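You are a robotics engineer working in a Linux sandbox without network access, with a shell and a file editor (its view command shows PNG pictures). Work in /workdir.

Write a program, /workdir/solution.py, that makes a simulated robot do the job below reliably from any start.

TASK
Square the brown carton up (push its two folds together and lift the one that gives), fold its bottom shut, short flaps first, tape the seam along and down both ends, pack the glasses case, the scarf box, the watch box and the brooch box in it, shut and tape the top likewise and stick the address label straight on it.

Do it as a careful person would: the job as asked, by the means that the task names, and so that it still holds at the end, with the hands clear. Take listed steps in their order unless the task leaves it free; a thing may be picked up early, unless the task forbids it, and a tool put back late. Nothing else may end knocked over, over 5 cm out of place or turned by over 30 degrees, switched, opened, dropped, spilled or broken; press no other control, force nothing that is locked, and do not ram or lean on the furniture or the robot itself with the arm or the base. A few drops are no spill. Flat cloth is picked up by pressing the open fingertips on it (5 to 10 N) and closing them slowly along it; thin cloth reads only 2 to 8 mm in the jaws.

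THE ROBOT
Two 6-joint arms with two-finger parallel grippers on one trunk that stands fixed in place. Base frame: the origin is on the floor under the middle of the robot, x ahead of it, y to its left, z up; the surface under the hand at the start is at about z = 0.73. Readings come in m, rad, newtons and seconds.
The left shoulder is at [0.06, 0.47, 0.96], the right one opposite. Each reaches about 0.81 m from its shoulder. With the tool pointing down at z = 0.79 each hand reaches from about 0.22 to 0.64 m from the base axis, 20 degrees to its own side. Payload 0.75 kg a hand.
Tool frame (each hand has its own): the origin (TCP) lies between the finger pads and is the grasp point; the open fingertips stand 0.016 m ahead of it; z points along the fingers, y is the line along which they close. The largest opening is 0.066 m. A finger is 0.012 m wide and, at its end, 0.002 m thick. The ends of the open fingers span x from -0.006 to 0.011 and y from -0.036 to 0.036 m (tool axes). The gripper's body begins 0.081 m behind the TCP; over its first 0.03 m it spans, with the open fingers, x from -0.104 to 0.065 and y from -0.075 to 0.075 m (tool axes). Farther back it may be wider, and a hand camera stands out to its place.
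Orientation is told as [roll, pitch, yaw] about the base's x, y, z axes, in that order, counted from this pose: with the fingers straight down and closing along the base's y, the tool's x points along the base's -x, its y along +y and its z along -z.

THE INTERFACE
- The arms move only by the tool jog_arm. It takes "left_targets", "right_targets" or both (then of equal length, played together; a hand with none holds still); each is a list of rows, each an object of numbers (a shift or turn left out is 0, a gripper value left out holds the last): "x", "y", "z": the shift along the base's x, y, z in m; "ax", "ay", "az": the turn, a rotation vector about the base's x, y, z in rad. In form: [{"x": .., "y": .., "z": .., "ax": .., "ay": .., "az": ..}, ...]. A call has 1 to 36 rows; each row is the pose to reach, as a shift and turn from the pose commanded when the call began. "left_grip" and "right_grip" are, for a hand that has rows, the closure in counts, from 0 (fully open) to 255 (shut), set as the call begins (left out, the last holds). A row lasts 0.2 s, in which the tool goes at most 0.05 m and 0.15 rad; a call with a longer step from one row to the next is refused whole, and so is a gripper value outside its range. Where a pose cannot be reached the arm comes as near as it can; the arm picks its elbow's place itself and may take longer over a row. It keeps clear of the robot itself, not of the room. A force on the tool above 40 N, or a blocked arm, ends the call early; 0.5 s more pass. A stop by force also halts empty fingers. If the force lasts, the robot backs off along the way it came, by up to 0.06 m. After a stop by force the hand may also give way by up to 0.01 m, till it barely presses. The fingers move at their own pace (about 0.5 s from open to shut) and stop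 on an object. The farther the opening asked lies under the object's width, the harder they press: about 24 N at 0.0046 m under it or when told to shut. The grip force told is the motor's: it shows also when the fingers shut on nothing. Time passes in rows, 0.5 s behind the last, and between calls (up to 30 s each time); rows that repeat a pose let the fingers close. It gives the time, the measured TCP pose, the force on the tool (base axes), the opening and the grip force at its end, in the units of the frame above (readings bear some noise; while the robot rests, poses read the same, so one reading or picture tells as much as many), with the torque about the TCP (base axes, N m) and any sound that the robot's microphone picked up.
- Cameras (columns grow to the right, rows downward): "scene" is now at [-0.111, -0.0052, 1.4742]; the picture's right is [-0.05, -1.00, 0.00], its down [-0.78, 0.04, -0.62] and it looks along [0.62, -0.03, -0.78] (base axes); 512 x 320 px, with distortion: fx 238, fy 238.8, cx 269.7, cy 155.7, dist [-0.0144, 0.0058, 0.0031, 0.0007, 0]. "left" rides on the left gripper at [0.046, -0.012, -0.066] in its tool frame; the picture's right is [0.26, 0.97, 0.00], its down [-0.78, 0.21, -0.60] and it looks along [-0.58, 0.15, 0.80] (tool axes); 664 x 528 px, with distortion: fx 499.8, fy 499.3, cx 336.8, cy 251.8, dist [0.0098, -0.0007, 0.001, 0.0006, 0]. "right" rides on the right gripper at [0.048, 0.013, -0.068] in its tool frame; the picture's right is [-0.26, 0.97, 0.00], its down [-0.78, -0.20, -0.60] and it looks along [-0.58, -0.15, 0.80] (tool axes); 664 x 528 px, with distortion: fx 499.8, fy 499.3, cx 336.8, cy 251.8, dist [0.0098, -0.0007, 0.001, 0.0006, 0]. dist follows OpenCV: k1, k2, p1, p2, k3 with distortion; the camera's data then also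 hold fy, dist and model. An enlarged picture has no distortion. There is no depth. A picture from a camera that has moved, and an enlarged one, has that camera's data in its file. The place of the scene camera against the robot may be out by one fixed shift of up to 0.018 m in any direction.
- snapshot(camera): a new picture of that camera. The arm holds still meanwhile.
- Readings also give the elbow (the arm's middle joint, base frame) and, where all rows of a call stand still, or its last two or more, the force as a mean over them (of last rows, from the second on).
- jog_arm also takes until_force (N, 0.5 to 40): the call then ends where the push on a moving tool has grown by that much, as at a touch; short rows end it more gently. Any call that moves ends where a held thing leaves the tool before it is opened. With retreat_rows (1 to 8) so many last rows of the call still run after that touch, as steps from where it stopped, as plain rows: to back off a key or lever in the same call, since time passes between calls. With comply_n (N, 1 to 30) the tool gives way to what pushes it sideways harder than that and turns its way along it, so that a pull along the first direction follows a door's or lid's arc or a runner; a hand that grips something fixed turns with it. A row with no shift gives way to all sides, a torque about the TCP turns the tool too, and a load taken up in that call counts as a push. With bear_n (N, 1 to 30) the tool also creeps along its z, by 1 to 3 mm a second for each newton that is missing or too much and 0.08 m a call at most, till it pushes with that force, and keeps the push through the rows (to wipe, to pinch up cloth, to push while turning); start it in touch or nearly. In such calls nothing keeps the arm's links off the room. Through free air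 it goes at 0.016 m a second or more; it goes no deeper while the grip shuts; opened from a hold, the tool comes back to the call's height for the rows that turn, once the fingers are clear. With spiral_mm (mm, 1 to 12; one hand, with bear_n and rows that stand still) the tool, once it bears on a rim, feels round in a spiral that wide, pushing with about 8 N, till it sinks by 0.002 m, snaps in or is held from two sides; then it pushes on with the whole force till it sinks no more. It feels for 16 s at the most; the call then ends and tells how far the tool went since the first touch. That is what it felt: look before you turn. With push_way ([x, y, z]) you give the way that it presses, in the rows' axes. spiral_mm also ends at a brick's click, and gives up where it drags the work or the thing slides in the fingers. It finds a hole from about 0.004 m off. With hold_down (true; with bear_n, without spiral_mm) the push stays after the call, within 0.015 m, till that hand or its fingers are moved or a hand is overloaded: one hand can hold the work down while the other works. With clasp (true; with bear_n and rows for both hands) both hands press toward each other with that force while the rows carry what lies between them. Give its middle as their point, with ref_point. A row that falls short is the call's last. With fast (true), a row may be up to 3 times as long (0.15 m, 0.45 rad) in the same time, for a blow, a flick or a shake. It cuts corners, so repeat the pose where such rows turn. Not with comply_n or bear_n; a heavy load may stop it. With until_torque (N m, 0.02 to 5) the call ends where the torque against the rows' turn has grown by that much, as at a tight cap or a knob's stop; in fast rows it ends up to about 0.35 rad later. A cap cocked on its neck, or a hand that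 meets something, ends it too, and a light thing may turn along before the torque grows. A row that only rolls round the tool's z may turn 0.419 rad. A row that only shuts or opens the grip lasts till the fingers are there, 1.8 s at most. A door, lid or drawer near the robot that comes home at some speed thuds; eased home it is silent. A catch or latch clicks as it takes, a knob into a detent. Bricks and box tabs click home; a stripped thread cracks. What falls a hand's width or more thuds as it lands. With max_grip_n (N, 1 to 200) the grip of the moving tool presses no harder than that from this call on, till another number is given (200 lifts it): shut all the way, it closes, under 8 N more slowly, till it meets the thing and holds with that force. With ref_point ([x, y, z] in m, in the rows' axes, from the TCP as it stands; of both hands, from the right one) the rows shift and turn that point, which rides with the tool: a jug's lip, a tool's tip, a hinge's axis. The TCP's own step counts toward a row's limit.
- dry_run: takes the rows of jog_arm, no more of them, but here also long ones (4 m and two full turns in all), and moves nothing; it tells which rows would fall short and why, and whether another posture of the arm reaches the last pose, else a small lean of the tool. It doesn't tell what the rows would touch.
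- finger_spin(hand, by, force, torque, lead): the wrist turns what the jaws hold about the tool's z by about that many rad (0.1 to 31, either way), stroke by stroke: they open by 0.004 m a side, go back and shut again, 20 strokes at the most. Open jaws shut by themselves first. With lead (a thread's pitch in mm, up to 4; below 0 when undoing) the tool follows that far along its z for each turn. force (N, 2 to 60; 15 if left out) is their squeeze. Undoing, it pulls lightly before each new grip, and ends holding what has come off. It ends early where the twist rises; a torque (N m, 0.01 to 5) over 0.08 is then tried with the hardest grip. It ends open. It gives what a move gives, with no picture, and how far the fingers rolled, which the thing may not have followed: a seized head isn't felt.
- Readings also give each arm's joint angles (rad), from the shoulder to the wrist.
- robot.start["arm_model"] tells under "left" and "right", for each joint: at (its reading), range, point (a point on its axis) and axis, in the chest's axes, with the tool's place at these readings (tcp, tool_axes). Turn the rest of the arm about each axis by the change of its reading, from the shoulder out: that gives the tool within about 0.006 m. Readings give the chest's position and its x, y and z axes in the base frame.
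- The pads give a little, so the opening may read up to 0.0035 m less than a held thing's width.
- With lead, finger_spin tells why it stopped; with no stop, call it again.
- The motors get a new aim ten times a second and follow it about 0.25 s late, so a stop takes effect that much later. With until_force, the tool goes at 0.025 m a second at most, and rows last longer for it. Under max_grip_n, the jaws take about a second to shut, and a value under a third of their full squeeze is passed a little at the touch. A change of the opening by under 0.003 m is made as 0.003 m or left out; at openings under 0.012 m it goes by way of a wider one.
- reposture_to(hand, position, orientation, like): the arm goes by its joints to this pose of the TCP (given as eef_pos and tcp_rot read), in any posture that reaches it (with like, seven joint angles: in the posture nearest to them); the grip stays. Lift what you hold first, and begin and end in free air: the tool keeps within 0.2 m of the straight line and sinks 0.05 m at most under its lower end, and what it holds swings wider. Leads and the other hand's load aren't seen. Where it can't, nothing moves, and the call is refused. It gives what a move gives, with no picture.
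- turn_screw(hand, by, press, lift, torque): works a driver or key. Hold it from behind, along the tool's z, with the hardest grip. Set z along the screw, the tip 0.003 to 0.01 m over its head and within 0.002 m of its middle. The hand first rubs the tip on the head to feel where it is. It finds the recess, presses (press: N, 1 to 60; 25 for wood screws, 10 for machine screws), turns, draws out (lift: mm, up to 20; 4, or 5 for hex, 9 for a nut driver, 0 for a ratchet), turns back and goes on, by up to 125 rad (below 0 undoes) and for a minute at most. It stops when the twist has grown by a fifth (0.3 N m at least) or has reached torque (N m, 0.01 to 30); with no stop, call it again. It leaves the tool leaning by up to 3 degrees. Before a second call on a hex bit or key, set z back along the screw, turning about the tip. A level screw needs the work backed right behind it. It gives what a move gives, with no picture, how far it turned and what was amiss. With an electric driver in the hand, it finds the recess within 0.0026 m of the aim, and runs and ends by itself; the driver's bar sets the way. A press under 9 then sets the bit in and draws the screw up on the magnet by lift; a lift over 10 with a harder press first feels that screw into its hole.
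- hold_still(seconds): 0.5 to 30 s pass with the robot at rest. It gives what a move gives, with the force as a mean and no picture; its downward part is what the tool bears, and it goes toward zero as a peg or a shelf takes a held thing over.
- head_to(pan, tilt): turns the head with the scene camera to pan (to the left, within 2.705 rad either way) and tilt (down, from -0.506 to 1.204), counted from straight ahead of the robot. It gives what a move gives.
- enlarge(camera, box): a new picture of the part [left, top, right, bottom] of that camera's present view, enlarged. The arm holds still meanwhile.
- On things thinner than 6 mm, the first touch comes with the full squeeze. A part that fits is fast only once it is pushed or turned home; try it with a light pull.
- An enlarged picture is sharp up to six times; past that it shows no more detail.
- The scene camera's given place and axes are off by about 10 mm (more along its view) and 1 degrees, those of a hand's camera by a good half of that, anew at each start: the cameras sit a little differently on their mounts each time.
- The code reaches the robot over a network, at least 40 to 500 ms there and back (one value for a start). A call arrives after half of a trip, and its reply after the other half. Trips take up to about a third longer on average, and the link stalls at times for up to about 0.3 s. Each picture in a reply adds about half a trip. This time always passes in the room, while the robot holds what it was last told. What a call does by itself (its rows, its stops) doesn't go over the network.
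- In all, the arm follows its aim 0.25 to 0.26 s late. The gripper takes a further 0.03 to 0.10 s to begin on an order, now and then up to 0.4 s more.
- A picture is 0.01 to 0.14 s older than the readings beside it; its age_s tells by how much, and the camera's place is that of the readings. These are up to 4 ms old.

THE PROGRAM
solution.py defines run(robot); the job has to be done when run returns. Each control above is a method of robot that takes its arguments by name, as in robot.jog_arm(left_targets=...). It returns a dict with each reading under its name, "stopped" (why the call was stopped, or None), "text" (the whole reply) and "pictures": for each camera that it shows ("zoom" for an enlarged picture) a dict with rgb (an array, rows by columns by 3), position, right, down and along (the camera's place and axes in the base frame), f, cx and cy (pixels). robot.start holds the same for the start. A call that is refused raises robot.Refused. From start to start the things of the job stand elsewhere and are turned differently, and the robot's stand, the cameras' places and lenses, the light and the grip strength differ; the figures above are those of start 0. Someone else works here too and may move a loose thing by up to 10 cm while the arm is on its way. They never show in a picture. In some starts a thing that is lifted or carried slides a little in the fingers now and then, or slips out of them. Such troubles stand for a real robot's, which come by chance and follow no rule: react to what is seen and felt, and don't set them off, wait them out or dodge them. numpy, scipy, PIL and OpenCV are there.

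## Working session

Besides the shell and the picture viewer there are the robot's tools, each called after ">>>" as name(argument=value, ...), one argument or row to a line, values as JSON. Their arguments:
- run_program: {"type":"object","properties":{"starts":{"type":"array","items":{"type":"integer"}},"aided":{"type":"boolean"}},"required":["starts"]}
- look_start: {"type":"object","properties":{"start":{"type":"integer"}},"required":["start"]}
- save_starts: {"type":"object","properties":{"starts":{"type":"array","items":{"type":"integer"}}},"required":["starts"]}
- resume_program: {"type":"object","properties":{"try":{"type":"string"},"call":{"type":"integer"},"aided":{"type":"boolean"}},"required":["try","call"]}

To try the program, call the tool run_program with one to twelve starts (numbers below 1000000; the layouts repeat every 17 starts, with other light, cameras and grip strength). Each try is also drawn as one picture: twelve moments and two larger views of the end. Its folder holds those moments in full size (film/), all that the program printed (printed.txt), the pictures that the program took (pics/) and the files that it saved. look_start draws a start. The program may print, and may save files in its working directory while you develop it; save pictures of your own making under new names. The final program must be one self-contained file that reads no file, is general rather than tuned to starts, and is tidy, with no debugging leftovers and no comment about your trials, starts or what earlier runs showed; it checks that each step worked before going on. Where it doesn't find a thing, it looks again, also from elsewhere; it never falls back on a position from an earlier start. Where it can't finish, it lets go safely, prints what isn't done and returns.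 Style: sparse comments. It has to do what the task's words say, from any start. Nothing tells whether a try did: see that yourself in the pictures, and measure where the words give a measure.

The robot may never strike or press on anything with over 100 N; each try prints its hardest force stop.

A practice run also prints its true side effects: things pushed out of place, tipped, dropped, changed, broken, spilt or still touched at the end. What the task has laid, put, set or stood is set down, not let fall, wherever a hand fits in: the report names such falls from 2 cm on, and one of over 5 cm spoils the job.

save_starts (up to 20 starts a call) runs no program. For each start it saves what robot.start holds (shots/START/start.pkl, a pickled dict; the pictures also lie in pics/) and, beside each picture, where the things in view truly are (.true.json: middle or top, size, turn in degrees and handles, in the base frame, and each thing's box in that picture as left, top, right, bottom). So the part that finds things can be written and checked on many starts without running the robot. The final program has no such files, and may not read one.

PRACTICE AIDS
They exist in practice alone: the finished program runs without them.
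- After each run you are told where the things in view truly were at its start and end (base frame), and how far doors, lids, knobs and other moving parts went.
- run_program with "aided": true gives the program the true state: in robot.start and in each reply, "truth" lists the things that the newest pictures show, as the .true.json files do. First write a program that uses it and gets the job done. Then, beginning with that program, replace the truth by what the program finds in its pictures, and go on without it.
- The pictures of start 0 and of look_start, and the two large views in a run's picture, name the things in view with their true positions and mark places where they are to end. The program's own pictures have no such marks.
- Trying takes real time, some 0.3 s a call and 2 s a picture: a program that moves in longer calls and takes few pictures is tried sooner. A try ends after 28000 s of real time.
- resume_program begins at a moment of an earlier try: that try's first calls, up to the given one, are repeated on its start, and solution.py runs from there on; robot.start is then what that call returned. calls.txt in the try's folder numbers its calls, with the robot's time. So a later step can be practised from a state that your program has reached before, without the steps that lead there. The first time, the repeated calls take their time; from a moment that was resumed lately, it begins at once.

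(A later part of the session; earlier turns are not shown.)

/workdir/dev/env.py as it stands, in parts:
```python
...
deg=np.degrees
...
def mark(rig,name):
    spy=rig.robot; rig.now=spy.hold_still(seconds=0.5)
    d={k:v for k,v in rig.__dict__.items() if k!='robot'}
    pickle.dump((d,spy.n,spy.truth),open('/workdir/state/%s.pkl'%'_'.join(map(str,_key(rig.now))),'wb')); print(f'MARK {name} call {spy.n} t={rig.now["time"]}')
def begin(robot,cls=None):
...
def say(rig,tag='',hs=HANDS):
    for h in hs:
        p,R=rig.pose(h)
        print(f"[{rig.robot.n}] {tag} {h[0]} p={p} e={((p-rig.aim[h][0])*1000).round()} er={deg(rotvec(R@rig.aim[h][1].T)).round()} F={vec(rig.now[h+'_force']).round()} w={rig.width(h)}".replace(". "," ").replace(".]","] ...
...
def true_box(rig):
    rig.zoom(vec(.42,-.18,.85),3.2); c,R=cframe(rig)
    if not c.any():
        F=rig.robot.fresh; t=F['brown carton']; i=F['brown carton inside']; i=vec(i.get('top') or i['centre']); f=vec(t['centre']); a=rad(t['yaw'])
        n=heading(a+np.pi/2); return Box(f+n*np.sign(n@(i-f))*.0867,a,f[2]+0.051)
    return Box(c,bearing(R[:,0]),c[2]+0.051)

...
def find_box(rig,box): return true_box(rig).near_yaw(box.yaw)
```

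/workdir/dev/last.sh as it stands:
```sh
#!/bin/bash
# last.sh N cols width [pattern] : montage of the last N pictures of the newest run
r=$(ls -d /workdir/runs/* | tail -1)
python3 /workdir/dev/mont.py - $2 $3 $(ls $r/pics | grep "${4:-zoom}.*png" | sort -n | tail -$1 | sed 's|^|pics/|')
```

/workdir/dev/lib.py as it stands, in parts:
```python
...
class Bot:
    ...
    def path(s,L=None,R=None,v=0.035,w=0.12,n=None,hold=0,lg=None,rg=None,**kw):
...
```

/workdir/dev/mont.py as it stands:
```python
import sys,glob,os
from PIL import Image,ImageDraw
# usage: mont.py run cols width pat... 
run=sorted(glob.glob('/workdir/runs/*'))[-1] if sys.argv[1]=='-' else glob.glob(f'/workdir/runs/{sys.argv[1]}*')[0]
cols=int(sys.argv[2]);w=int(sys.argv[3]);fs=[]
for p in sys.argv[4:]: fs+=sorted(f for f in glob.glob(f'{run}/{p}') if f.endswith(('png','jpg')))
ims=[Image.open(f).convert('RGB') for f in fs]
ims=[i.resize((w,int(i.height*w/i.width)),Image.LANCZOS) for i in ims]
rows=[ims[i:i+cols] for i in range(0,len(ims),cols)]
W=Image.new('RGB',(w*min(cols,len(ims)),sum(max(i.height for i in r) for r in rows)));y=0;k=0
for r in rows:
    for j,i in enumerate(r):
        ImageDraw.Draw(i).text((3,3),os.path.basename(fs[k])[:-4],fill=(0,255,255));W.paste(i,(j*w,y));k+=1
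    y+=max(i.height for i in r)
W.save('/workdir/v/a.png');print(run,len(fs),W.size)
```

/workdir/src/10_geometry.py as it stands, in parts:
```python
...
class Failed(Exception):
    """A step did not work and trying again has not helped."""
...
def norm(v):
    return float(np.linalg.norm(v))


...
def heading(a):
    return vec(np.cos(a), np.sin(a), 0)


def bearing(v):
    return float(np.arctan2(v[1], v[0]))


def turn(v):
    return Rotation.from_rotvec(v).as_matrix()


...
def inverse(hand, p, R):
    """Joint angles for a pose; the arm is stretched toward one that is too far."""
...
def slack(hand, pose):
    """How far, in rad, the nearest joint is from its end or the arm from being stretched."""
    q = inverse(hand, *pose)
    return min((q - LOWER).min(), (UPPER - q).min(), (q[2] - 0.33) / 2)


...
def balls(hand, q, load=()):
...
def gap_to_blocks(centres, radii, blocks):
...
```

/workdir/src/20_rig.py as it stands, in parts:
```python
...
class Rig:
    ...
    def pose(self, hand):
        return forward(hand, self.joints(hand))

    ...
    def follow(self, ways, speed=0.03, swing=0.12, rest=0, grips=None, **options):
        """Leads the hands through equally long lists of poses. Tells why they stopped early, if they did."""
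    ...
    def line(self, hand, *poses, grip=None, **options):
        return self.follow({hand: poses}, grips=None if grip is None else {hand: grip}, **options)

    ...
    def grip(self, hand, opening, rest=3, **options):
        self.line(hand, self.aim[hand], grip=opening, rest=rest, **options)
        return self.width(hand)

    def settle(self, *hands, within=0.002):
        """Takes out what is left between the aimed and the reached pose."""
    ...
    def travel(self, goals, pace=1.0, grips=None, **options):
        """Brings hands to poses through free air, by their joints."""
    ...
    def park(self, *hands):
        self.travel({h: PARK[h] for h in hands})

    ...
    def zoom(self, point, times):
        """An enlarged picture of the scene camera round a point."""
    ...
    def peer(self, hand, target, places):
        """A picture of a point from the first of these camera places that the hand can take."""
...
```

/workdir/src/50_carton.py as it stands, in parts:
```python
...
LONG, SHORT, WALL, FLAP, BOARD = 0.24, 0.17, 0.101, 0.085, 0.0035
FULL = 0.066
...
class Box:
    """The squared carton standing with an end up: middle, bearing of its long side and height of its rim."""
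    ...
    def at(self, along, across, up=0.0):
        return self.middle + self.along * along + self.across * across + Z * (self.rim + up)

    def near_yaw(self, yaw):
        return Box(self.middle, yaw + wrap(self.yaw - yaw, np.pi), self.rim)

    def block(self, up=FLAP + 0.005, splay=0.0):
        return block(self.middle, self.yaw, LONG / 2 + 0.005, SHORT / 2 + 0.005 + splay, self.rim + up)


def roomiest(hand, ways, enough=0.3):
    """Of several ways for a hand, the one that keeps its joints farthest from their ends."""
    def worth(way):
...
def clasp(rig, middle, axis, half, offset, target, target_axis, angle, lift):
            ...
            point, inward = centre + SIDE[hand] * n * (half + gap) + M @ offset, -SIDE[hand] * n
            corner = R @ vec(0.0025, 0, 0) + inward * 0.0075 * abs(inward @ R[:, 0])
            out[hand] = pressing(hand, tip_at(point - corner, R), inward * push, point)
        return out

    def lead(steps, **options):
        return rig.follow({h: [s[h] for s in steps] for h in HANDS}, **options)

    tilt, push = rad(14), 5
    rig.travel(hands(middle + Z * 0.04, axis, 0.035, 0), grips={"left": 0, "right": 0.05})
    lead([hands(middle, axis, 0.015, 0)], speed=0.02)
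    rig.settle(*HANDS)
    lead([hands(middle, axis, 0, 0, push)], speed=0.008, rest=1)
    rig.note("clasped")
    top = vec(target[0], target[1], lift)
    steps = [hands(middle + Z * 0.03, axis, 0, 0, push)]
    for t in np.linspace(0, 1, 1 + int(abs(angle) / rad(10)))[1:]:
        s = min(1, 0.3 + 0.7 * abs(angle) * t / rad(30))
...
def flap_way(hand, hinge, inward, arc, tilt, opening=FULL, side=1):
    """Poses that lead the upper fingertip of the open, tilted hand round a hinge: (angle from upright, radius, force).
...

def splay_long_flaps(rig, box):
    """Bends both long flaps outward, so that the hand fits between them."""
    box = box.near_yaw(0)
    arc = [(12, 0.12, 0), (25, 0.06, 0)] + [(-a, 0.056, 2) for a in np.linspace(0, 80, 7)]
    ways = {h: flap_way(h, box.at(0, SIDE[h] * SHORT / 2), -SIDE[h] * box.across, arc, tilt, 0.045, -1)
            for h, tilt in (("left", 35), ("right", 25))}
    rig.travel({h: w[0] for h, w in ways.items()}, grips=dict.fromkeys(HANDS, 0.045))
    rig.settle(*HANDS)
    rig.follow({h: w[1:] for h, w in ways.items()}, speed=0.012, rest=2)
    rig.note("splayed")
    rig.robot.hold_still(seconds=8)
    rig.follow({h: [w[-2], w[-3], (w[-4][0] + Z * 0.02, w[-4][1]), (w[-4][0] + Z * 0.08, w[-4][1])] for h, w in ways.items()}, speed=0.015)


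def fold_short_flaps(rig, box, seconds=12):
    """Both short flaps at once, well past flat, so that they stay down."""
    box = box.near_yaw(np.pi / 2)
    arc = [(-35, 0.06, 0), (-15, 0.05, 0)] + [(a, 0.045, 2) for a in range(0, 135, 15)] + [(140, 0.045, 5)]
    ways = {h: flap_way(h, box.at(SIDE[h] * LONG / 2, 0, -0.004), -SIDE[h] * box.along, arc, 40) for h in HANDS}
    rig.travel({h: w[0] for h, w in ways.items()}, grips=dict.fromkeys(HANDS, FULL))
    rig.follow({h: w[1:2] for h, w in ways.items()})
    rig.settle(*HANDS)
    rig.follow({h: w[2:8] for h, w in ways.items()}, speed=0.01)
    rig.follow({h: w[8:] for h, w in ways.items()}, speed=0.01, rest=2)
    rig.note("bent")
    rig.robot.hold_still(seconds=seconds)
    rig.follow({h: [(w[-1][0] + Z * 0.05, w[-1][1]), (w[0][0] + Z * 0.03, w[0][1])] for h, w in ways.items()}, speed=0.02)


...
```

>>> resume_program(
  try="050_start1",
  call=188,
  aided=true,
)

```text
start 1: the program ran to its end; ended at 446 s after 13 calls; force stops 0; side effects: none; picture: runs/051_start1/film.png
truly, at the start (base frame, m): brown carton middle [0.437, -0.145, 0.732], turned -90.0 degrees; glasses case middle [0.403, 0.105, 0.748], turned -89.0 degrees; brown carton inside top [0.392, -0.145, 0.818], turned -90.0 degrees; scarf box middle [0.487, 0.105, 0.745], turned -92.0 degrees; watch box middle [0.303, 0.233, 0.75], turned -132.0 degrees; brooch box middle [0.282, 0.145, 0.744], turned -100.0 degrees; address label middle [0.6, 0.115, 0.805], turned -90.0 degrees; brown carton back bottom flap middle [0.343, -0.315, 0.742], turned to 0.0 degrees (shut 90.0, open 0.0); brown carton back wall middle [0.437, -0.315, 0.742], turned to 178.0 degrees (shut 90.0, open 0.0); brown carton front bottom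 flap middle [0.343, -0.145, 0.732], turned to 0.0 degrees (shut 90.0, open 0.0); brown carton left bottom flap middle [0.347, -0.11, 0.739], turned to 0.0 degrees (shut 90.0, open 0.0); brown carton left wall middle [0.437, -0.11, 0.739], turned to 2.0 degrees (shut 90.0, open 0.0); brown carton back top flap middle [0.531, -0.315, 0.742], turned to 0.0 degrees (shut 90.0, open 0.0); brown carton front top flap middle [0.531, -0.145, 0.732], turned to 0.0 degrees (shut 90.0, open 0.0); brown carton left top flap middle [0.527, -0.11, 0.739], turned to 0.0 degrees (shut 90.0, open 0.0); red tape gun middle [0.451, -0.566, 0.759], turned 10.0 degrees
truly, at the end (base frame, m): brown carton middle [0.417, -0.274, 0.782], turned 172.0 degrees; glasses case middle [0.403, 0.105, 0.748], turned -89.0 degrees; scarf box middle [0.487, 0.105, 0.745], turned -92.0 degrees; watch box middle [0.303, 0.233, 0.75], turned -132.0 degrees; brooch box middle [0.282, 0.145, 0.744], turned -100.0 degrees; address label middle [0.6, 0.115, 0.805], turned -90.0 degrees; battery pack middle [0.342, 0.49, 0.753], turned -86.0 degrees; purple turntable middle [0.332, 0.655, 0.739], turned -90.0 degrees; red tape gun middle [0.457, -0.57, 0.759], turned 10.0 degrees; side rail middle [0.517, 0.512, 0.747], turned -90.0 degrees; side rail middle [0.517, 0.462, 0.747], turned -90.0 degrees; light bar middle [0.517, 0.411, 0.752], turned 0.0 degrees; bar rest middle [0.517, 0.4, 0.736], turned -90.0 degrees; light bar middle [0.517, 0.359, 0.752], turned 0.0 degrees; orange t-shirt middle [0.54, -0.809, 0.76], its own corners (two of the hem, then the upper outer ends) [[0.554, -0.843, 0.737], [0.557, -0.816, 0.731], [0.625, -0.751, 0.731], [0.439, -0.837, 0.731]], the middle of its top edge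 [0.522, -0.765, 0.732], 21% lying open; brown carton front top flap middle [0.412, -0.306, 0.862], turned to -47.3 degrees (shut 90.0, open 0.0)
truly, parts that move: brown carton back bottom flap turns from 90 (shut) to 0 (open) degrees: 0 at the start, 0 to 90.3 on the way, 90.2 at the end; brown carton back wall turns from 90 (shut) to 0 (open) degrees: 178 at the start, 87.9 to 178 on the way, 87.9 at the end; brown carton front bottom flap turns from 90 (shut) to 0 (open) degrees: 0 at the start, 0 to 90.2 on the way, 90.1 at the end; brown carton left bottom flap turns from 90 (shut) to 0 (open) degrees: 0 at the start, 0 to 90 on the way, 89.9 at the end; brown carton left wall turns from 90 (shut) to 0 (open) degrees: 2 at the start, 2 to 92.1 on the way, 92.1 at the end; brown carton back top flap turns from 90 (shut) to 0 (open) degrees: 0 at the start, -72.8 to 0.1 on the way, -39 at the end; brown carton front top flap turns from 90 (shut) to 0 (open) degrees: 0 at the start, -81.4 to 1.4 on the way, -47.3 at the end; brown carton left top flap turns from 90 (shut) to 0 (open) degrees: 0 at the start, -0.2 to 0 on the way, -0.2 at the end
resumed, mismatch 0.2
splayed: c=[ 0.423 -0.205  0.782] long=[ 1.   -0.09  0.  ] up=[-0.  0.  1.] wall 92 B 90 90 90 90 T -0 0 -79 -48
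[195] l p=[ 0.42 -0.069 0.849] e=[-23 -28 13] er=[-2 2 -2] F=[-2 -6 16] w=0.0466
[195] r p=[ 0.412 -0.371 0.848] e=[-0 11 3] er=[ 1 -0 1] F=[1 5 6] w=0.0457
after: c=[ 0.433 -0.189  0.782] long=[ 0.99 -0.16  0.  ] up=[-0. -0.  1.] wall 92 B 90 ? 90 90 T -0 0 -47 -39
[198] l p=[ 0.446 -0.054 0.933] e=[ -1  2 -17] er=[2 2 0] F=[-1 1 0] w=0.0448
[198] r p=[ 0.415 -0.365 0.958] e=[-0 1 0] er=[ 0 -0 0] F=[ 1 1 -2] w=0.0448
MARK splayed call 201 t=445.7
```

```bash
cd /workdir && dev/last.sh 3 3 500
```

```text
/workdir/runs/051_start1 3 (1500, 312)
```

View /workdir/v/a.png

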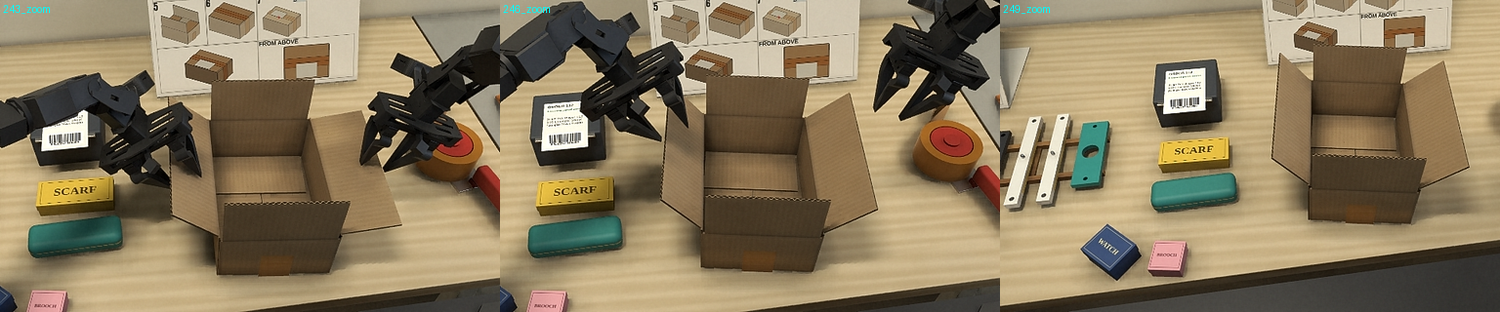

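```bash
cd /workdir
python3 - <<'EOF'
s=open('src/50_carton.py').read()
a=s.index('def splay_long_flaps('); b=s.index('def fold_short_flaps(')
new='''def splay_long_flaps(rig, box):
    """Bends both long flaps outward, so that the hand fits between them. Their edges need not slide on the fingers."""
    box, ways = box.near_yaw(0), {}
    for hand, tilt in (("left", 35), ("right", 25)):
        tips = [FLAP * heading(-rad(a)) - 0.018 * heading(-rad(max(a, tilt + 5))) for a in (-12, 0, 15, 30, 45, 60, 72, 82)]
        arc = [(np.degrees(bearing(t)), norm(t), 1.5 * (i > 1)) for i, t in enumerate(tips)]
        ways[hand] = flap_way(hand, box.at(0, SIDE[hand] * SHORT / 2), -SIDE[hand] * box.across, arc, tilt, 0.045, -1)
    rig.travel({h: (w[0][0] - w[0][1][:, 2] * 0.05, w[0][1]) for h, w in ways.items()}, grips=dict.fromkeys(HANDS, 0.045))
    rig.settle(*HANDS)
    rig.follow(ways, speed=0.012, rest=2)
    rig.note("splayed")
    rig.robot.hold_still(seconds=8)
    rig.follow({h: [w[-2], w[-3], (w[-3][0] + Z * 0.07, w[-3][1])] for h, w in ways.items()}, speed=0.015)


'''
s=s[:a]+new+s[b:]
s=s.replace("tilt, push = rad(14), 5","tilt, push = rad(14), 6").replace('grips={"left": 0, "right": 0.05})','grips={"left": 0, "right": 0.06})')
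s=s.replace('''    def block(self, up=FLAP + 0.005, splay=0.0):
        return block(self.middle, self.yaw, LONG / 2 + 0.005, SHORT / 2 + 0.005 + splay, self.rim + up)
''','''    def block(self, up=FLAP + 0.005, splay=0.0):
        return block(self.middle, self.yaw, LONG / 2 + 0.005, SHORT / 2 + 0.005 + splay, self.rim + up)

    def splayed(self):
        return {"box": self.block(), "flaps": self.block(0.07, 0.06)}
''')
open('src/50_carton.py','w').write(s)
EOF
cat > src/70_pack.py <<'EOF'


# Packing

SIZES = {"glasses case": (0.145, 0.05, 0.036), "scarf box": (0.125, 0.052, 0.03),
         "watch box": (0.066, 0.054, 0.04), "brooch box": (0.05, 0.05, 0.028)}
SLOTS = {"glasses case": (-0.036, 0.035), "scarf box": (-0.044, -0.035), "watch box": (0.072, -0.035), "brooch box": (0.08, 0.035)}
ITEM_GRIP = 8
FLOOR = TABLE + 2 * BOARD


class Item:
    """A thing to pack, lying with its long side along yaw."""

    def __init__(self, name, middle, yaw):
        self.name, self.middle, self.yaw = name, vec(middle[0], middle[1], TABLE), yaw
        self.length, self.width, self.height = SIZES[name]

    def block(self):
        return block(self.middle, self.yaw, self.length / 2, self.width / 2, TABLE + self.height)

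    def outline(self, grow=0.0):
        u, v = np.meshgrid(np.linspace(-1, 1, 7) * (self.length / 2 + grow), np.linspace(-1, 1, 3) * (self.width / 2 + grow))
        return self.middle + u.reshape(-1, 1) * heading(self.yaw) + v.reshape(-1, 1) * heading(self.yaw + np.pi / 2)

    def grasp(self, turned, tilt, offset=0.0, skew=0.0, roll=0.0):
        """The hand on it, leaning by tilt toward its camera's side. Skew and roll go when the jaws shut."""
        R = rz(self.yaw + turned + skew + np.pi) @ DOWN @ ry(tilt) @ rx(roll)
        pad = self.middle + heading(self.yaw + turned) * offset + Z * (self.height - 0.012)
        return pad - 0.008 * R[:, 2], R

    def holds(self, tilts, loose):
        turns = np.arange(0, 2 * np.pi, np.pi / 2 if self.length == self.width else np.pi)
        misfits = [(0, 0, 0)]
        if loose:
            misfits = [(o, rad(s), rad(r)) for o in ((0, -0.02, 0.02) if self.length > 0.1 else (0,)) for s in (0, -12, 12) for r in (0, -8, 8)]
        return sorted(((t, rad(a), *m) for t in turns for a in tilts for m in misfits),
                      key=lambda h: abs(h[1]) + 15 * abs(h[2]) + 2 * abs(h[3]) + 3 * abs(h[4]))


def hand_points(opening):
    fingers = [(0.002 + sx * (0.007 + 0.3 * d), sy * (opening / 2 + 0.001 + 0.4 * d), 0.016 - d, 0.001)
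               for d in (0, 0.012, 0.025, 0.04) for sx in (-1, 1) for sy in (-1, 1)]
    return np.vstack([fingers, HAND_BALLS[HAND_BALLS[:, 2] < -0.04]])


HAND_POINTS = hand_points(FULL)


def fits(hand, pose, blocks, margin=0.003):
    """Whether the hand can come straight down to this pose."""
    if min(slack(hand, (pose[0] + Z * up, pose[1])) for up in (0, 0.07)) < 0.06:
        return False
    centres, radii = balls(hand, inverse(hand, *pose))
    centres = np.vstack([pose[0] + HAND_POINTS[:, :3] @ pose[1].T, centres[0, len(HAND_BALLS):]])
    return gap_to_blocks(centres, np.r_[HAND_POINTS[:, 3], radii[len(HAND_BALLS):]], blocks) > margin


def packing_hold(item, blocks):
    return next((h for h in item.holds((0, 10, 20), False) if fits("right", item.grasp(*h), blocks)), None)


def relay(item, blocks, later, edge):
    """A hand, its hold and a free place for the item, from where the right hand can pack it among the later blocks."""
    places = [Item(item.name, (x, y), a) for x in np.arange(edge + 0.035, 0.47, 0.02) for y in np.arange(-0.02, 0.17, 0.02)
              for a in np.arange(0, np.pi, np.pi / 8)]
    places.sort(key=lambda p: norm((p.middle - vec(edge + 0.06, 0.06, TABLE)) * (1, 0.7, 0)))
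    standing = [b for b in blocks + later if b[5] > TABLE]
    places = [p for p in places if p.outline()[:, 0].min() > edge - 0.02 and gap_to_blocks(p.outline(), 0.014, standing) > 0]
    good = {}
    for loose in (False, True):
        for hand in HANDS:
            for hold in item.holds((0, 10, -10, 20, -20, 30, -30, -40), loose):
                if not fits(hand, item.grasp(*hold), blocks, 0.003 - 0.004 * loose):
                    continue
                for k, place in enumerate(places):
                    if k not in good:
                        good[k] = packing_hold(place, later) is not None
                    for flip in (0, np.pi) if good[k] else ():
                        if fits(hand, place.grasp(hold[0] + flip, *hold[1:3]), blocks):
                            return hand, hold, Item(item.name, place.middle, place.yaw + flip)
    return None
EOF
cat > dev/t2.py <<'EOF'
import sys; sys.path.insert(0,'/workdir/dev')
from env import *
import json
def layout(k):
    T={t['name']:t for t in json.load(open(f'/workdir/shots/{k}/pics/000_scene.true.json'))['things']}
    items={n:Item(n,T[n]['centre'],rad(T[n]['yaw'])) for n in SIZES}
    l=T['address label']; a=rad(l['yaw']); f=vec(l['centre'])+heading(a+np.pi/2)*0.026
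    return items,[block(f,a,.06,.059,.805),block(l['centre'],a,.038,.057,.806)]
if __name__=='__main__':
  for c in eval(sys.argv[1]):
    box=Box(c[:2],rad(c[2]),.835); print('BOX',c)
    for k in range(17):
        items,fixed=layout(k); fixed=fixed+list(ROOM.values())+list(box.splayed().values()); log=[]; t0=time.time()
        while items:
            def bl(n): return fixed+[i.block() for m,i in items.items() if m!=n]
            n=next((n for n in items if packing_hold(items[n],bl(n))),None)
            if n: log.append(n[0]); del items[n]; continue
            for n in sorted(items,key=lambda n:norm(items[n].middle-vec(.35,.05,TABLE))):
                r=relay(items[n],bl(n),bl(n),.31)
                if r: break
            if not r: log.append('FAIL '+str(list(items))); break
            log.append(f'{n[0]}:{r[0][0]}{deg(r[1][1]):.0f}{"*" if any(r[1][2:]) else ""}({r[2].middle[0]:.2f},{r[2].middle[1]:.2f})'); del items[n]
        print(k,*log,'%.1fs'%(time.time()-t0))
EOF
python3 dev/t2.py "[(.42,-.21,-5),(.42,-.25,0)]"
```

```text
BOX (0.42, -0.21, -5)
0 g b:l0(0.36,0.06) s:l-40*(0.36,0.06) w:l0(0.36,0.06) 0.2s
1 b g:l0(0.36,0.06) s:l-10*(0.36,0.06) w:l0(0.36,0.06) 0.2s
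2 w:l0(0.36,0.06) g:l0(0.36,0.06) b:l0(0.36,0.06) FAIL ['scarf box'] 0.5s
3 w:l0(0.36,0.06) g:l0(0.36,0.06) b:l0(0.36,0.06) s:l0*(0.36,0.06) 0.3s
4 w:l0(0.34,0.02) g:l0(0.36,0.06) s:l0(0.36,0.06) b:l0(0.36,0.06) 0.3s
5 w:l0(0.36,0.06) g:l0(0.36,0.06) b:l0(0.36,0.06) s:l0*(0.36,0.06) 0.3s
6 w:l0(0.36,0.06) g:l0(0.36,0.06) b:l0(0.36,0.06) FAIL ['scarf box'] 0.4s
7 g s:l20*(0.36,0.06) w:l0(0.36,0.06) b:l0(0.36,0.06) 0.2s
8 w:l0(0.36,0.06) g:l0(0.36,0.06) b:l0(0.36,0.06) FAIL ['scarf box'] 0.4s
9 w g:l0(0.36,0.06) b:l0(0.36,0.06) s:l-20(0.36,0.06) 0.2s
10 g:l0(0.36,0.06) w:l0(0.36,0.06) s:l0(0.36,0.06) b:l0(0.36,0.06) 0.3s
11 w b:l0(0.36,0.06) g:l0(0.36,0.06) s:l20*(0.36,0.06) 0.2s
12 b g:l0(0.36,0.06) s:l10*(0.36,0.06) w:l0(0.36,0.06) 0.2s
13 w:l0(0.36,0.06) g:l10(0.36,0.06) b:l0(0.36,0.06) FAIL ['scarf box'] 0.5s
14 w g:l0(0.36,0.06) s:l0(0.36,0.06) b:l0(0.36,0.06) 0.2s
15 b g:l0(0.36,0.06) w:l0(0.36,0.06) FAIL ['scarf box'] 0.3s
16 w:l0(0.36,0.06) b:l0(0.36,0.06) g:l0(0.36,0.06) FAIL ['scarf box'] 0.5s
BOX (0.42, -0.25, 0)
0 g b:l0(0.36,0.06) s:l-40*(0.36,0.06) w:l0(0.36,0.06) 0.2s
1 b g:l0(0.36,0.06) s:l-10*(0.36,0.06) w:l0(0.36,0.06) 0.2s
2 w:l0(0.36,0.06) g:l0(0.36,0.06) b:l0(0.36,0.06) FAIL ['scarf box'] 0.5s
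3 w g:l0(0.36,0.06) b:l0(0.36,0.06) s:l0*(0.36,0.06) 0.2s
4 w:l0(0.36,0.02) g:l0(0.36,0.06) s:l0(0.36,0.06) b:l0(0.36,0.06) 0.3s
5 w g:l0(0.36,0.06) b:l0(0.36,0.06) s:l0*(0.36,0.06) 0.2s
6 w g:l0(0.36,0.06) b:l0(0.36,0.06) FAIL ['scarf box'] 0.3s
7 g s:l20*(0.36,0.06) w:l0(0.36,0.06) b:l0(0.36,0.06) 0.2s
8 w g:l0(0.36,0.06) b:l0(0.36,0.06) FAIL ['scarf box'] 0.3s
9 w g:l0(0.36,0.06) b:l0(0.36,0.06) s:l-20(0.36,0.06) 0.2s
10 g:l0(0.36,0.06) w:l0(0.36,0.06) s:l0(0.36,0.06) b:l0(0.36,0.06) 0.3s
11 w b:l0(0.36,0.06) g:l0(0.36,0.06) s:l20*(0.36,0.06) 0.2s
12 g b s:l10*(0.36,0.06) w:l0(0.36,0.06) 0.1s
13 w g:l10(0.36,0.06) b:l0(0.36,0.06) FAIL ['scarf box'] 0.5s
14 w g:l0(0.36,0.06) s:l0(0.36,0.06) b:l0(0.36,0.06) 0.2s
15 b g:l0(0.36,0.06) w:l0(0.36,0.06) FAIL ['scarf box'] 0.3s
16 w b:l0(0.36,0.06) g:l0(0.36,0.06) FAIL ['scarf box'] 0.5s
```

```bash
cd /workdir && sed -i 's/((0, -0.02, 0.02) if self.length > 0.1 else (0,)) for s in (0, -12, 12) for r in (0, -8, 8)\]/((0, -0.02, 0.02, -0.04, 0.04) if self.length > 0.1 else (0,))\n                       for s in (0, -12, 12) for r in (0, -7, 7, -13, 13)]/' src/70_pack.py && sed -i 's/{"\*" if any(r\[1\]\[2:\]) else ""}/{(round(r[1][2],2),round(deg(r[1][3])),round(deg(r[1][4]))) if any(r[1][2:]) else ""}/' dev/t2.py && python3 dev/t2.py "[(.42,-.21,-5)]" | sed 's/(0.36,0.06)//g'; python3 - <<'EOF'
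import json
for k in (2,6,13):
    for t in json.load(open(f'/workdir/shots/{k}/pics/000_scene.true.json'))['things']:
        if t['name'] in('address label','label feeder','scarf box'): print(k,t)
EOF
```

```text
BOX (0.42, -0.21, -5)
0 g b:l0 s:l-40(0, 0, -13) w:l0 0.3s
1 b g:l0 s:l0(0, 0, 13) w:l0 0.2s
2 w:l0 g:l0 s:l0(0, -12, -13) b:l0 0.3s
3 w:l0 g:l0 b:l0 s:l0(0, 0, 13) 0.3s
4 w:l0(0.34,0.02) g:l0 s:l0 b:l0 0.3s
5 w:l0 g:l0 b:l0 s:l0(0, 0, 13) 0.3s
6 w:l0 g:l0 b:l0 s:l-40(0.04, 12, -13) 0.4s
7 g s:l0(-0.04, 0, 0) w:l0 b:l0 0.2s
8 w:l0 g:l0 b:l0 s:l30(-0.04, 0, 0) 0.3s
9 w g:l0 b:l0 s:l-20 0.2s
10 g:l0 w:l0 s:l0 b:l0 0.3s
11 w b:l0 g:l0 s:l0(-0.04, 0, 0) 0.2s
12 b g:l0 s:l10(0, 0, 7) w:l0 0.2s
13 w:l0 g:l10 s:l20(0.02, 0, 13) b:l0 0.3s
14 w g:l0 s:l0 b:l0 0.2s
15 b g:l0 w:l0 s:l10(-0.02, 0, -13) 0.2s
16 w:l0 b:l0 s:l-40(0.04, 12, -7) g:l0 0.4s
2 {'name': 'scarf box', 'centre': [0.594, 0.141, 0.745], 'size': [0.125, 0.052, 0.03], 'yaw': 84.0, 'tilt': 0, 'foot_top_z': [0.73, 0.76], 'box': [217, 135, 253, 151]}
2 {'name': 'address label', 'centre': [0.686, 0.183, 0.805], 'size': [0.076, 0.114, 0.0], 'yaw': -101.0, 'tilt': 0, 'foot_top_z': [0.804, 0.806], 'box': [217, 104, 239, 122]}
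6 {'name': 'scarf box', 'centre': [0.554, 0.086, 0.745], 'size': [0.125, 0.052, 0.03], 'yaw': -89.0, 'tilt': 0, 'foot_top_z': [0.73, 0.76], 'box': [249, 105, 283, 121]}
6 {'name': 'address label', 'centre': [0.65, 0.115, 0.805], 'size': [0.076, 0.114, 0.0], 'yaw': -90.0, 'tilt': 0, 'foot_top_z': [0.804, 0.806], 'box': [252, 74, 271, 95]}
13 {'name': 'scarf box', 'centre': [0.558, 0.075, 0.745], 'size': [0.125, 0.052, 0.03], 'yaw': -90.0, 'tilt': 0, 'foot_top_z': [0.73, 0.76], 'box': [207, 131, 241, 148]}
13 {'name': 'address label', 'centre': [0.659, 0.137, 0.805], 'size': [0.076, 0.114, 0.0], 'yaw': -87.0, 'tilt': 0, 'foot_top_z': [0.804, 0.806], 'box': [196, 100, 217, 122]}
```

```bash
cd /workdir && cat >> src/70_pack.py <<'EOF'


def corners_in_hand(item, hold):
    p, R = item.grasp(*hold[:3])
    low = item.outline()[[0, 6, 14, 20]]
    return (np.vstack([low, low + Z * item.height]) - p) @ R


def slot_pose(box, item, hold):
    """The hand leans away from the walls: the long things go to the near end and the small ones to the far end."""
    along, across = SLOTS[item.name]
    small = along > 0
    R = turn(box.along * rad(9) * np.sign(across)) @ rz(box.yaw + np.pi * small) @ DOWN @ ry(max(hold[1], rad(18) * small))
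    corners = corners_in_hand(item, hold) @ R.T
    point = box.at(along, across) - corners.mean(0)
    return vec(point[0], point[1], FLOOR + 0.004 - corners[:, 2].min()), R
EOF
cat > dev/t3.py <<'EOF'
import sys; sys.path.insert(0,'/workdir/dev')
from env import *
box=Box((.42,-.21),rad(-5),.833)
P={'rail':[(x,y,-.081) for x in(-.012,.012) for y in(-.075,.075)],'cam':[(x,y,z) for x,z in((.065,-.081),(.06,-.055)) for y in(-.028,.028)],'brk':[(-.104,y,z) for z in(-.081,-.125) for y in(-.025,.025)],
 'fing':[(s*(.006+.3*d),t*(.032+min(.4*d,.026)),.016-d) for d in(0,.02,.05,.073) for s in(-1,1) for t in(-1,1)]}
for n in SIZES:
  for tilt in (0,10,20):
    it=Item(n,(0,0),0); p,R=slot_pose(box,it,(0,rad(tilt),0,0,0)); o=[]
    for k,v in P.items():
        w=(p+vec(v)@R.T-box.at(0,0))@np.c_[box.along,box.across,Z]
        side=np.where(w[:,2]<0,.085-abs(w[:,1]),(.085-abs(w[:,1]))*np.cos(.7)+w[:,2]*np.sin(.7))
        o.append(f'{k} end {1000*(.12-abs(w[:,0])).min():.0f} side {1000*side.min():.0f} z {1000*(w[:,2].min()+.833-FLOOR):.0f};')
    print(n[:5],tilt,*o,'slack',round(slack('right',(p,R)),2),round(slack('right',(p+Z*.2,R)),2),'fall',round(1000*((p+corners_in_hand(it,(0,rad(tilt),0))@R.T).mean(0)[2]-FLOOR-it.height/2)))
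EOF
python3 dev/t3.py
```

```text
glass 0 rail end 72 side 16 z 108; cam end 19 side 27 z 89; brk end 52 side 48 z 116; fing end 56 side 6 z 19; slack 0.53 0.62 fall 8
glass 10 rail end 88 side 13 z 104; cam end 35 side 34 z 99; brk end 30 side 34 z 96; fing end 68 side 4 z 18; slack 0.61 0.55 fall 8
glass 20 rail end 103 side 9 z 98; cam end 49 side 39 z 106; brk end 13 side 34 z 75; fing end 76 side 2 z 17; slack 0.52 0.49 fall 8
scarf 0 rail end 64 side 12 z 102; cam end 11 side 33 z 84; brk end 60 side 44 z 110; fing end 48 side 5 z 13; slack 0.68 0.64 fall 8
scarf 10 rail end 80 side 9 z 99; cam end 27 side 30 z 93; brk end 38 side 30 z 91; fing end 60 side 2 z 12; slack 0.62 0.58 fall 8
scarf 20 rail end 95 side 4 z 93; cam end 41 side 35 z 100; brk end 21 side 33 z 69; fing end 68 side 1 z 11; slack 0.53 0.46 fall 8
watch 0 rail end 67 side 18 z 113; cam end 13 side 47 z 118; brk end 50 side 29 z 93; fing end 42 side 5 z 30; slack 0.62 0.54 fall 17
watch 10 rail end 65 side 15 z 108; cam end 12 side 44 z 113; brk end 51 side 35 z 88; fing end 41 side 5 z 26; slack 0.61 0.55 fall 12
watch 20 rail end 67 side 11 z 103; cam end 13 side 42 z 110; brk end 49 side 34 z 79; fing end 40 side 2 z 21; slack 0.57 0.57 fall 8
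brooc 0 rail end 57 side 8 z 99; cam end 3 side 37 z 104; brk end 59 side 34 z 79; fing end 32 side 1 z 16; slack 0.37 0.53 fall 15
brooc 10 rail end 56 side 6 z 95; cam end 3 side 35 z 100; brk end 60 side 34 z 75; fing end 32 side 1 z 13; slack 0.36 0.53 fall 11
brooc 20 rail end 59 side 3 z 91; cam end 5 side 34 z 98; brk end 57 side 33 z 67; fing end 32 side 1 z 9; slack 0.32 0.55 fall 8
```

```bash
cd /workdir && python3 - <<'EOF'
s=open('src/70_pack.py').read()
s=s.replace('"glasses case": (-0.036, 0.035), "scarf box": (-0.044, -0.035), "watch box": (0.072, -0.035), "brooch box": (0.08, 0.035)','"glasses case": (-0.035, 0.034), "scarf box": (-0.042, -0.034), "watch box": (0.07, -0.034), "brooch box": (0.078, 0.034)')
s=s.replace("box.along * rad(9) *","box.along * rad(12) *").replace("rad(18) * small","rad(21) * small")
s+='''

def take(rig, hand, item, hold):
    p, R = item.grasp(*hold)
    rig.go(hand, (p + Z * 0.07, R), grip=FULL)
    rig.line(hand, (p + Z * 0.03, R), speed=0.02)
    rig.settle(hand, within=0.0015)
    rig.line(hand, (p + Z * 0.01, R), speed=0.01)
    rig.note("touch")
    rig.line(hand, (p, R), speed=0.01)
    rig.grip(hand, 0, rest=8, max_grip_n=ITEM_GRIP)
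    rig.note("gripped")
    corners = corners_in_hand(item, hold)
    middles = [corners[[0, 2, 4, 6]].mean(0), corners.mean(0), corners[[1, 3, 5, 7]].mean(0)]
    rig.load[hand] = [np.c_[middles, np.full(3, 0.03)]]
    rig.line(hand, (p + Z * 0.07, R), speed=0.015)
    rig.note("lifted")


def let_go(rig, hand, item):
    rig.grip(hand, min(item.width + 0.009, FULL), rest=3)
    rig.load[hand] = ()


def put_down(rig, hand, place, hold):
    p, R = place.grasp(*hold[:3])
    rig.go(hand, (p + Z * 0.07, R), pace=0.7)
    rig.line(hand, (p + Z * 0.015, R), speed=0.015)
    rig.settle(hand)
    rig.line(hand, (p + Z * 0.001, R), speed=0.008)
    let_go(rig, hand, place)
    rig.line(hand, (p + Z * 0.07, R), speed=0.02)


def put_in(rig, box, item, hold):
    p, R = slot_pose(box, item, hold)
    middle = box.at(-0.1 * 0 + 0.6 * SLOTS[item.name][0], 0.3 * SLOTS[item.name][1])
    high = vec(p[0], p[1], 0) + middle - box.at(*SLOTS[item.name]) + Z * (box.rim + FLAP + 0.06), R
    rig.go("right", high, pace=0.7)
    rig.settle("right")
    rig.line("right", (high[0] - Z * 0.09, R), (p + Z * 0.05, R), speed=0.015)
    rig.settle("right")
    rig.line("right", (p, R), speed=0.008, rest=1)
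    rig.note("in")
    let_go(rig, "right", item)
    rig.note("released")
    rig.line("right", (p + Z * 0.04, R), (high[0] - Z * 0.09, R), high, speed=0.02)


def pack(rig, box, fixed, edge):
    left = set(SIZES)
    while left:
        items = find_items(rig, left)
        rig.blocks.update(box.splayed())

        def blocks(name):
            return list(ROOM.values()) + fixed + list(box.splayed().values()) + [i.block() for n, i in items.items() if n != name]

        order = sorted(items.values(), key=lambda i: norm(i.middle - vec(edge + 0.04, 0.05, TABLE)))
        item = next((i for i in order if packing_hold(i, blocks(i.name))), None)
        if item:
            hold = packing_hold(item, blocks(item.name))
            print("pack", item.name, np.degrees(hold))
            rig.park("left")
            take(rig, "right", item, hold)
            box = find_box(rig, box)
            put_in(rig, box, item, hold)
            left.discard(item.name)
            rig.park("right")
            continue
        item, plan = next(((i, plan) for i in order if (plan := relay(i, blocks(i.name), blocks(i.name), edge))), (None, None))
        if not plan:
            raise Failed("no way to take the " + " or the ".join(left))
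        hand, hold, place = plan
        print("relay", item.name, hand, np.degrees(hold), place.middle, np.degrees(place.yaw))
        take(rig, hand, item, hold)
        put_down(rig, hand, place, hold)
        rig.park(hand)
    return box
'''
open('src/70_pack.py','w').write(s)
s=open('dev/env.py').read()
s+='''
def find_items(rig,names):
    rig.zoom(vec(.42,.12,.75),2.5); T=rig.robot.truth
    return {n:Item(n,T[n]['centre'],rad(T[n]['yaw'])) for n in names}
def true_feeder(rig):
    l=rig.robot.truth['address label']; a=rad(l['yaw']); f=vec(l['centre'])+heading(a+np.pi/2)*0.026
    return [block(f,a,.06,.059,.805),block(l['centre'],a,.038,.057,.806)]
def ishow(rig):
    for n in SIZES:
        t=rig.robot.fresh.get(n)
        if t: print('   ',n[:5],t['centre'],t['yaw'],t['tilt'],end=';')
    print()
'''
open('dev/env.py','w').write(s)
EOF
cat > dev/step.py <<'EOF'
from env import *
def run(robot):
    rig=begin(robot); rig.verbose=1
    box=true_box(rig).near_yaw(0)
    def note(rig,tag):
        h=min(HANDS,key=lambda h:rig.pose(h)[0][2]); 
        if tag in('lifted','in','released'): rig.zoom(rig.pose(h)[0]+Z*.03,3); ishow(rig)
        say(rig,tag,[h])
    Rig.note=note
    rig.blocks['clutter'][5]=.78
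    fixed=true_feeder(rig); rig.blocks.update(enumerate(fixed))
    pack(rig,box,fixed,.31)
    rig.peer('right',box.at(0,0,-.08),[box.at(0,-.03,.22)]); ishow(rig)
    mark(rig,'packed')
EOF
```

```text
(no output)
```

>>> resume_program(
  try="051_start1",
  call=201,
  aided=true,
)

```text
start 1: the program crashed; ended at 447 s after 1 calls; force stops 0; side effects: none; picture: runs/052_start1/film.png
truly, at the start (base frame, m): brown carton middle [0.437, -0.145, 0.732], turned -90.0 degrees; glasses case middle [0.403, 0.105, 0.748], turned -89.0 degrees; brown carton inside top [0.392, -0.145, 0.818], turned -90.0 degrees; scarf box middle [0.487, 0.105, 0.745], turned -92.0 degrees; watch box middle [0.303, 0.233, 0.75], turned -132.0 degrees; brooch box middle [0.282, 0.145, 0.744], turned -100.0 degrees; address label middle [0.6, 0.115, 0.805], turned -90.0 degrees; brown carton back bottom flap middle [0.343, -0.315, 0.742], turned to 0.0 degrees (shut 90.0, open 0.0); brown carton back wall middle [0.437, -0.315, 0.742], turned to 178.0 degrees (shut 90.0, open 0.0); brown carton front bottom flap middle [0.343, -0.145, 0.732], turned to 0.0 degrees (shut 90.0, open 0.0); brown carton left bottom flap middle [0.347, -0.11, 0.739], turned to 0.0 degrees (shut 90.0, open 0.0); brown carton left wall middle [0.437, -0.11, 0.739], turned to 2.0 degrees (shut 90.0, open 0.0); brown carton back top flap middle [0.531, -0.315, 0.742], turned to 0.0 degrees (shut 90.0, open 0.0); brown carton front top flap middle [0.531, -0.145, 0.732], turned to 0.0 degrees (shut 90.0, open 0.0); brown carton left top flap middle [0.527, -0.11, 0.739], turned to 0.0 degrees (shut 90.0, open 0.0); red tape gun middle [0.451, -0.566, 0.759], turned 10.0 degrees
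truly, at the end (base frame, m): brown carton middle [0.417, -0.274, 0.782], turned 172.0 degrees; glasses case middle [0.403, 0.105, 0.748], turned -89.0 degrees; scarf box middle [0.487, 0.105, 0.745], turned -92.0 degrees; watch box middle [0.303, 0.233, 0.75], turned -132.0 degrees; brooch box middle [0.282, 0.145, 0.744], turned -100.0 degrees; address label middle [0.6, 0.115, 0.805], turned -90.0 degrees; battery pack middle [0.342, 0.49, 0.753], turned -86.0 degrees; purple turntable middle [0.332, 0.655, 0.739], turned -90.0 degrees; red tape gun middle [0.457, -0.57, 0.759], turned 10.0 degrees; side rail middle [0.517, 0.512, 0.747], turned -90.0 degrees; side rail middle [0.517, 0.462, 0.747], turned -90.0 degrees; light bar middle [0.517, 0.411, 0.752], turned 0.0 degrees; bar rest middle [0.517, 0.4, 0.736], turned -90.0 degrees; light bar middle [0.517, 0.359, 0.752], turned 0.0 degrees; orange t-shirt middle [0.54, -0.809, 0.76], its own corners (two of the hem, then the upper outer ends) [[0.554, -0.843, 0.737], [0.557, -0.816, 0.731], [0.625, -0.751, 0.731], [0.439, -0.837, 0.731]], the middle of its top edge [0.522, -0.765, 0.732], 21% lying open; brown carton front top flap middle [0.412, -0.306, 0.862], turned to -47.3 degrees (shut 90.0, open 0.0)
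truly, parts that move: brown carton back bottom flap turns from 90 (shut) to 0 (open) degrees: 0 at the start, 0 to 90.2 on the way, 90.2 at the end; brown carton back wall turns from 90 (shut) to 0 (open) degrees: 178 at the start, 87.9 to 178 on the way, 87.9 at the end; brown carton front bottom flap turns from 90 (shut) to 0 (open) degrees: 0 at the start, 0 to 90.1 on the way, 90.1 at the end; brown carton left bottom flap turns from 90 (shut) to 0 (open) degrees: 0 at the start, 0 to 90 on the way, 89.9 at the end; brown carton left wall turns from 90 (shut) to 0 (open) degrees: 2 at the start, 2 to 92.1 on the way, 92.1 at the end; brown carton back top flap turns from 90 (shut) to 0 (open) degrees: 0 at the start, -72.8 to 0.1 on the way, -39 at the end; brown carton front top flap turns from 90 (shut) to 0 (open) degrees: 0 at the start, -81.4 to 1.1 on the way, -47.3 at the end; brown carton left top flap turns from 90 (shut) to 0 (open) degrees: 0 at the start, -0.2 to 0 on the way, -0.2 at the end
resumed, mismatch 0.3
Traceback (most recent call last):
  File "solution.py", line 5, in run
    try: step.run(robot)
         ~~~~~~~~^^^^^^^
  File "/workdir/dev/step.py", line 4, in run
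    box=true_box(rig).near_yaw(0)
        ~~~~~~~~^^^^^
  File "/workdir/dev/env.py", line 73, in true_box
    F=rig.robot.fresh; t=F['brown carton']; i=F['brown carton inside']; i=vec(i.get('top') or i['centre']); f=vec(t['centre']); a=rad(t['yaw'])
                                              ~^^^^^^^^^^^^^^^^^^^^^^^
KeyError: 'brown carton inside'
```

```bash
cd /workdir && sed -i "s/i=F\['brown carton inside'\]; i=vec(i.get('top') or i\['centre'\]);/i=vec(.42,-.19,0);/" dev/env.py
```

```text
(no output)
```

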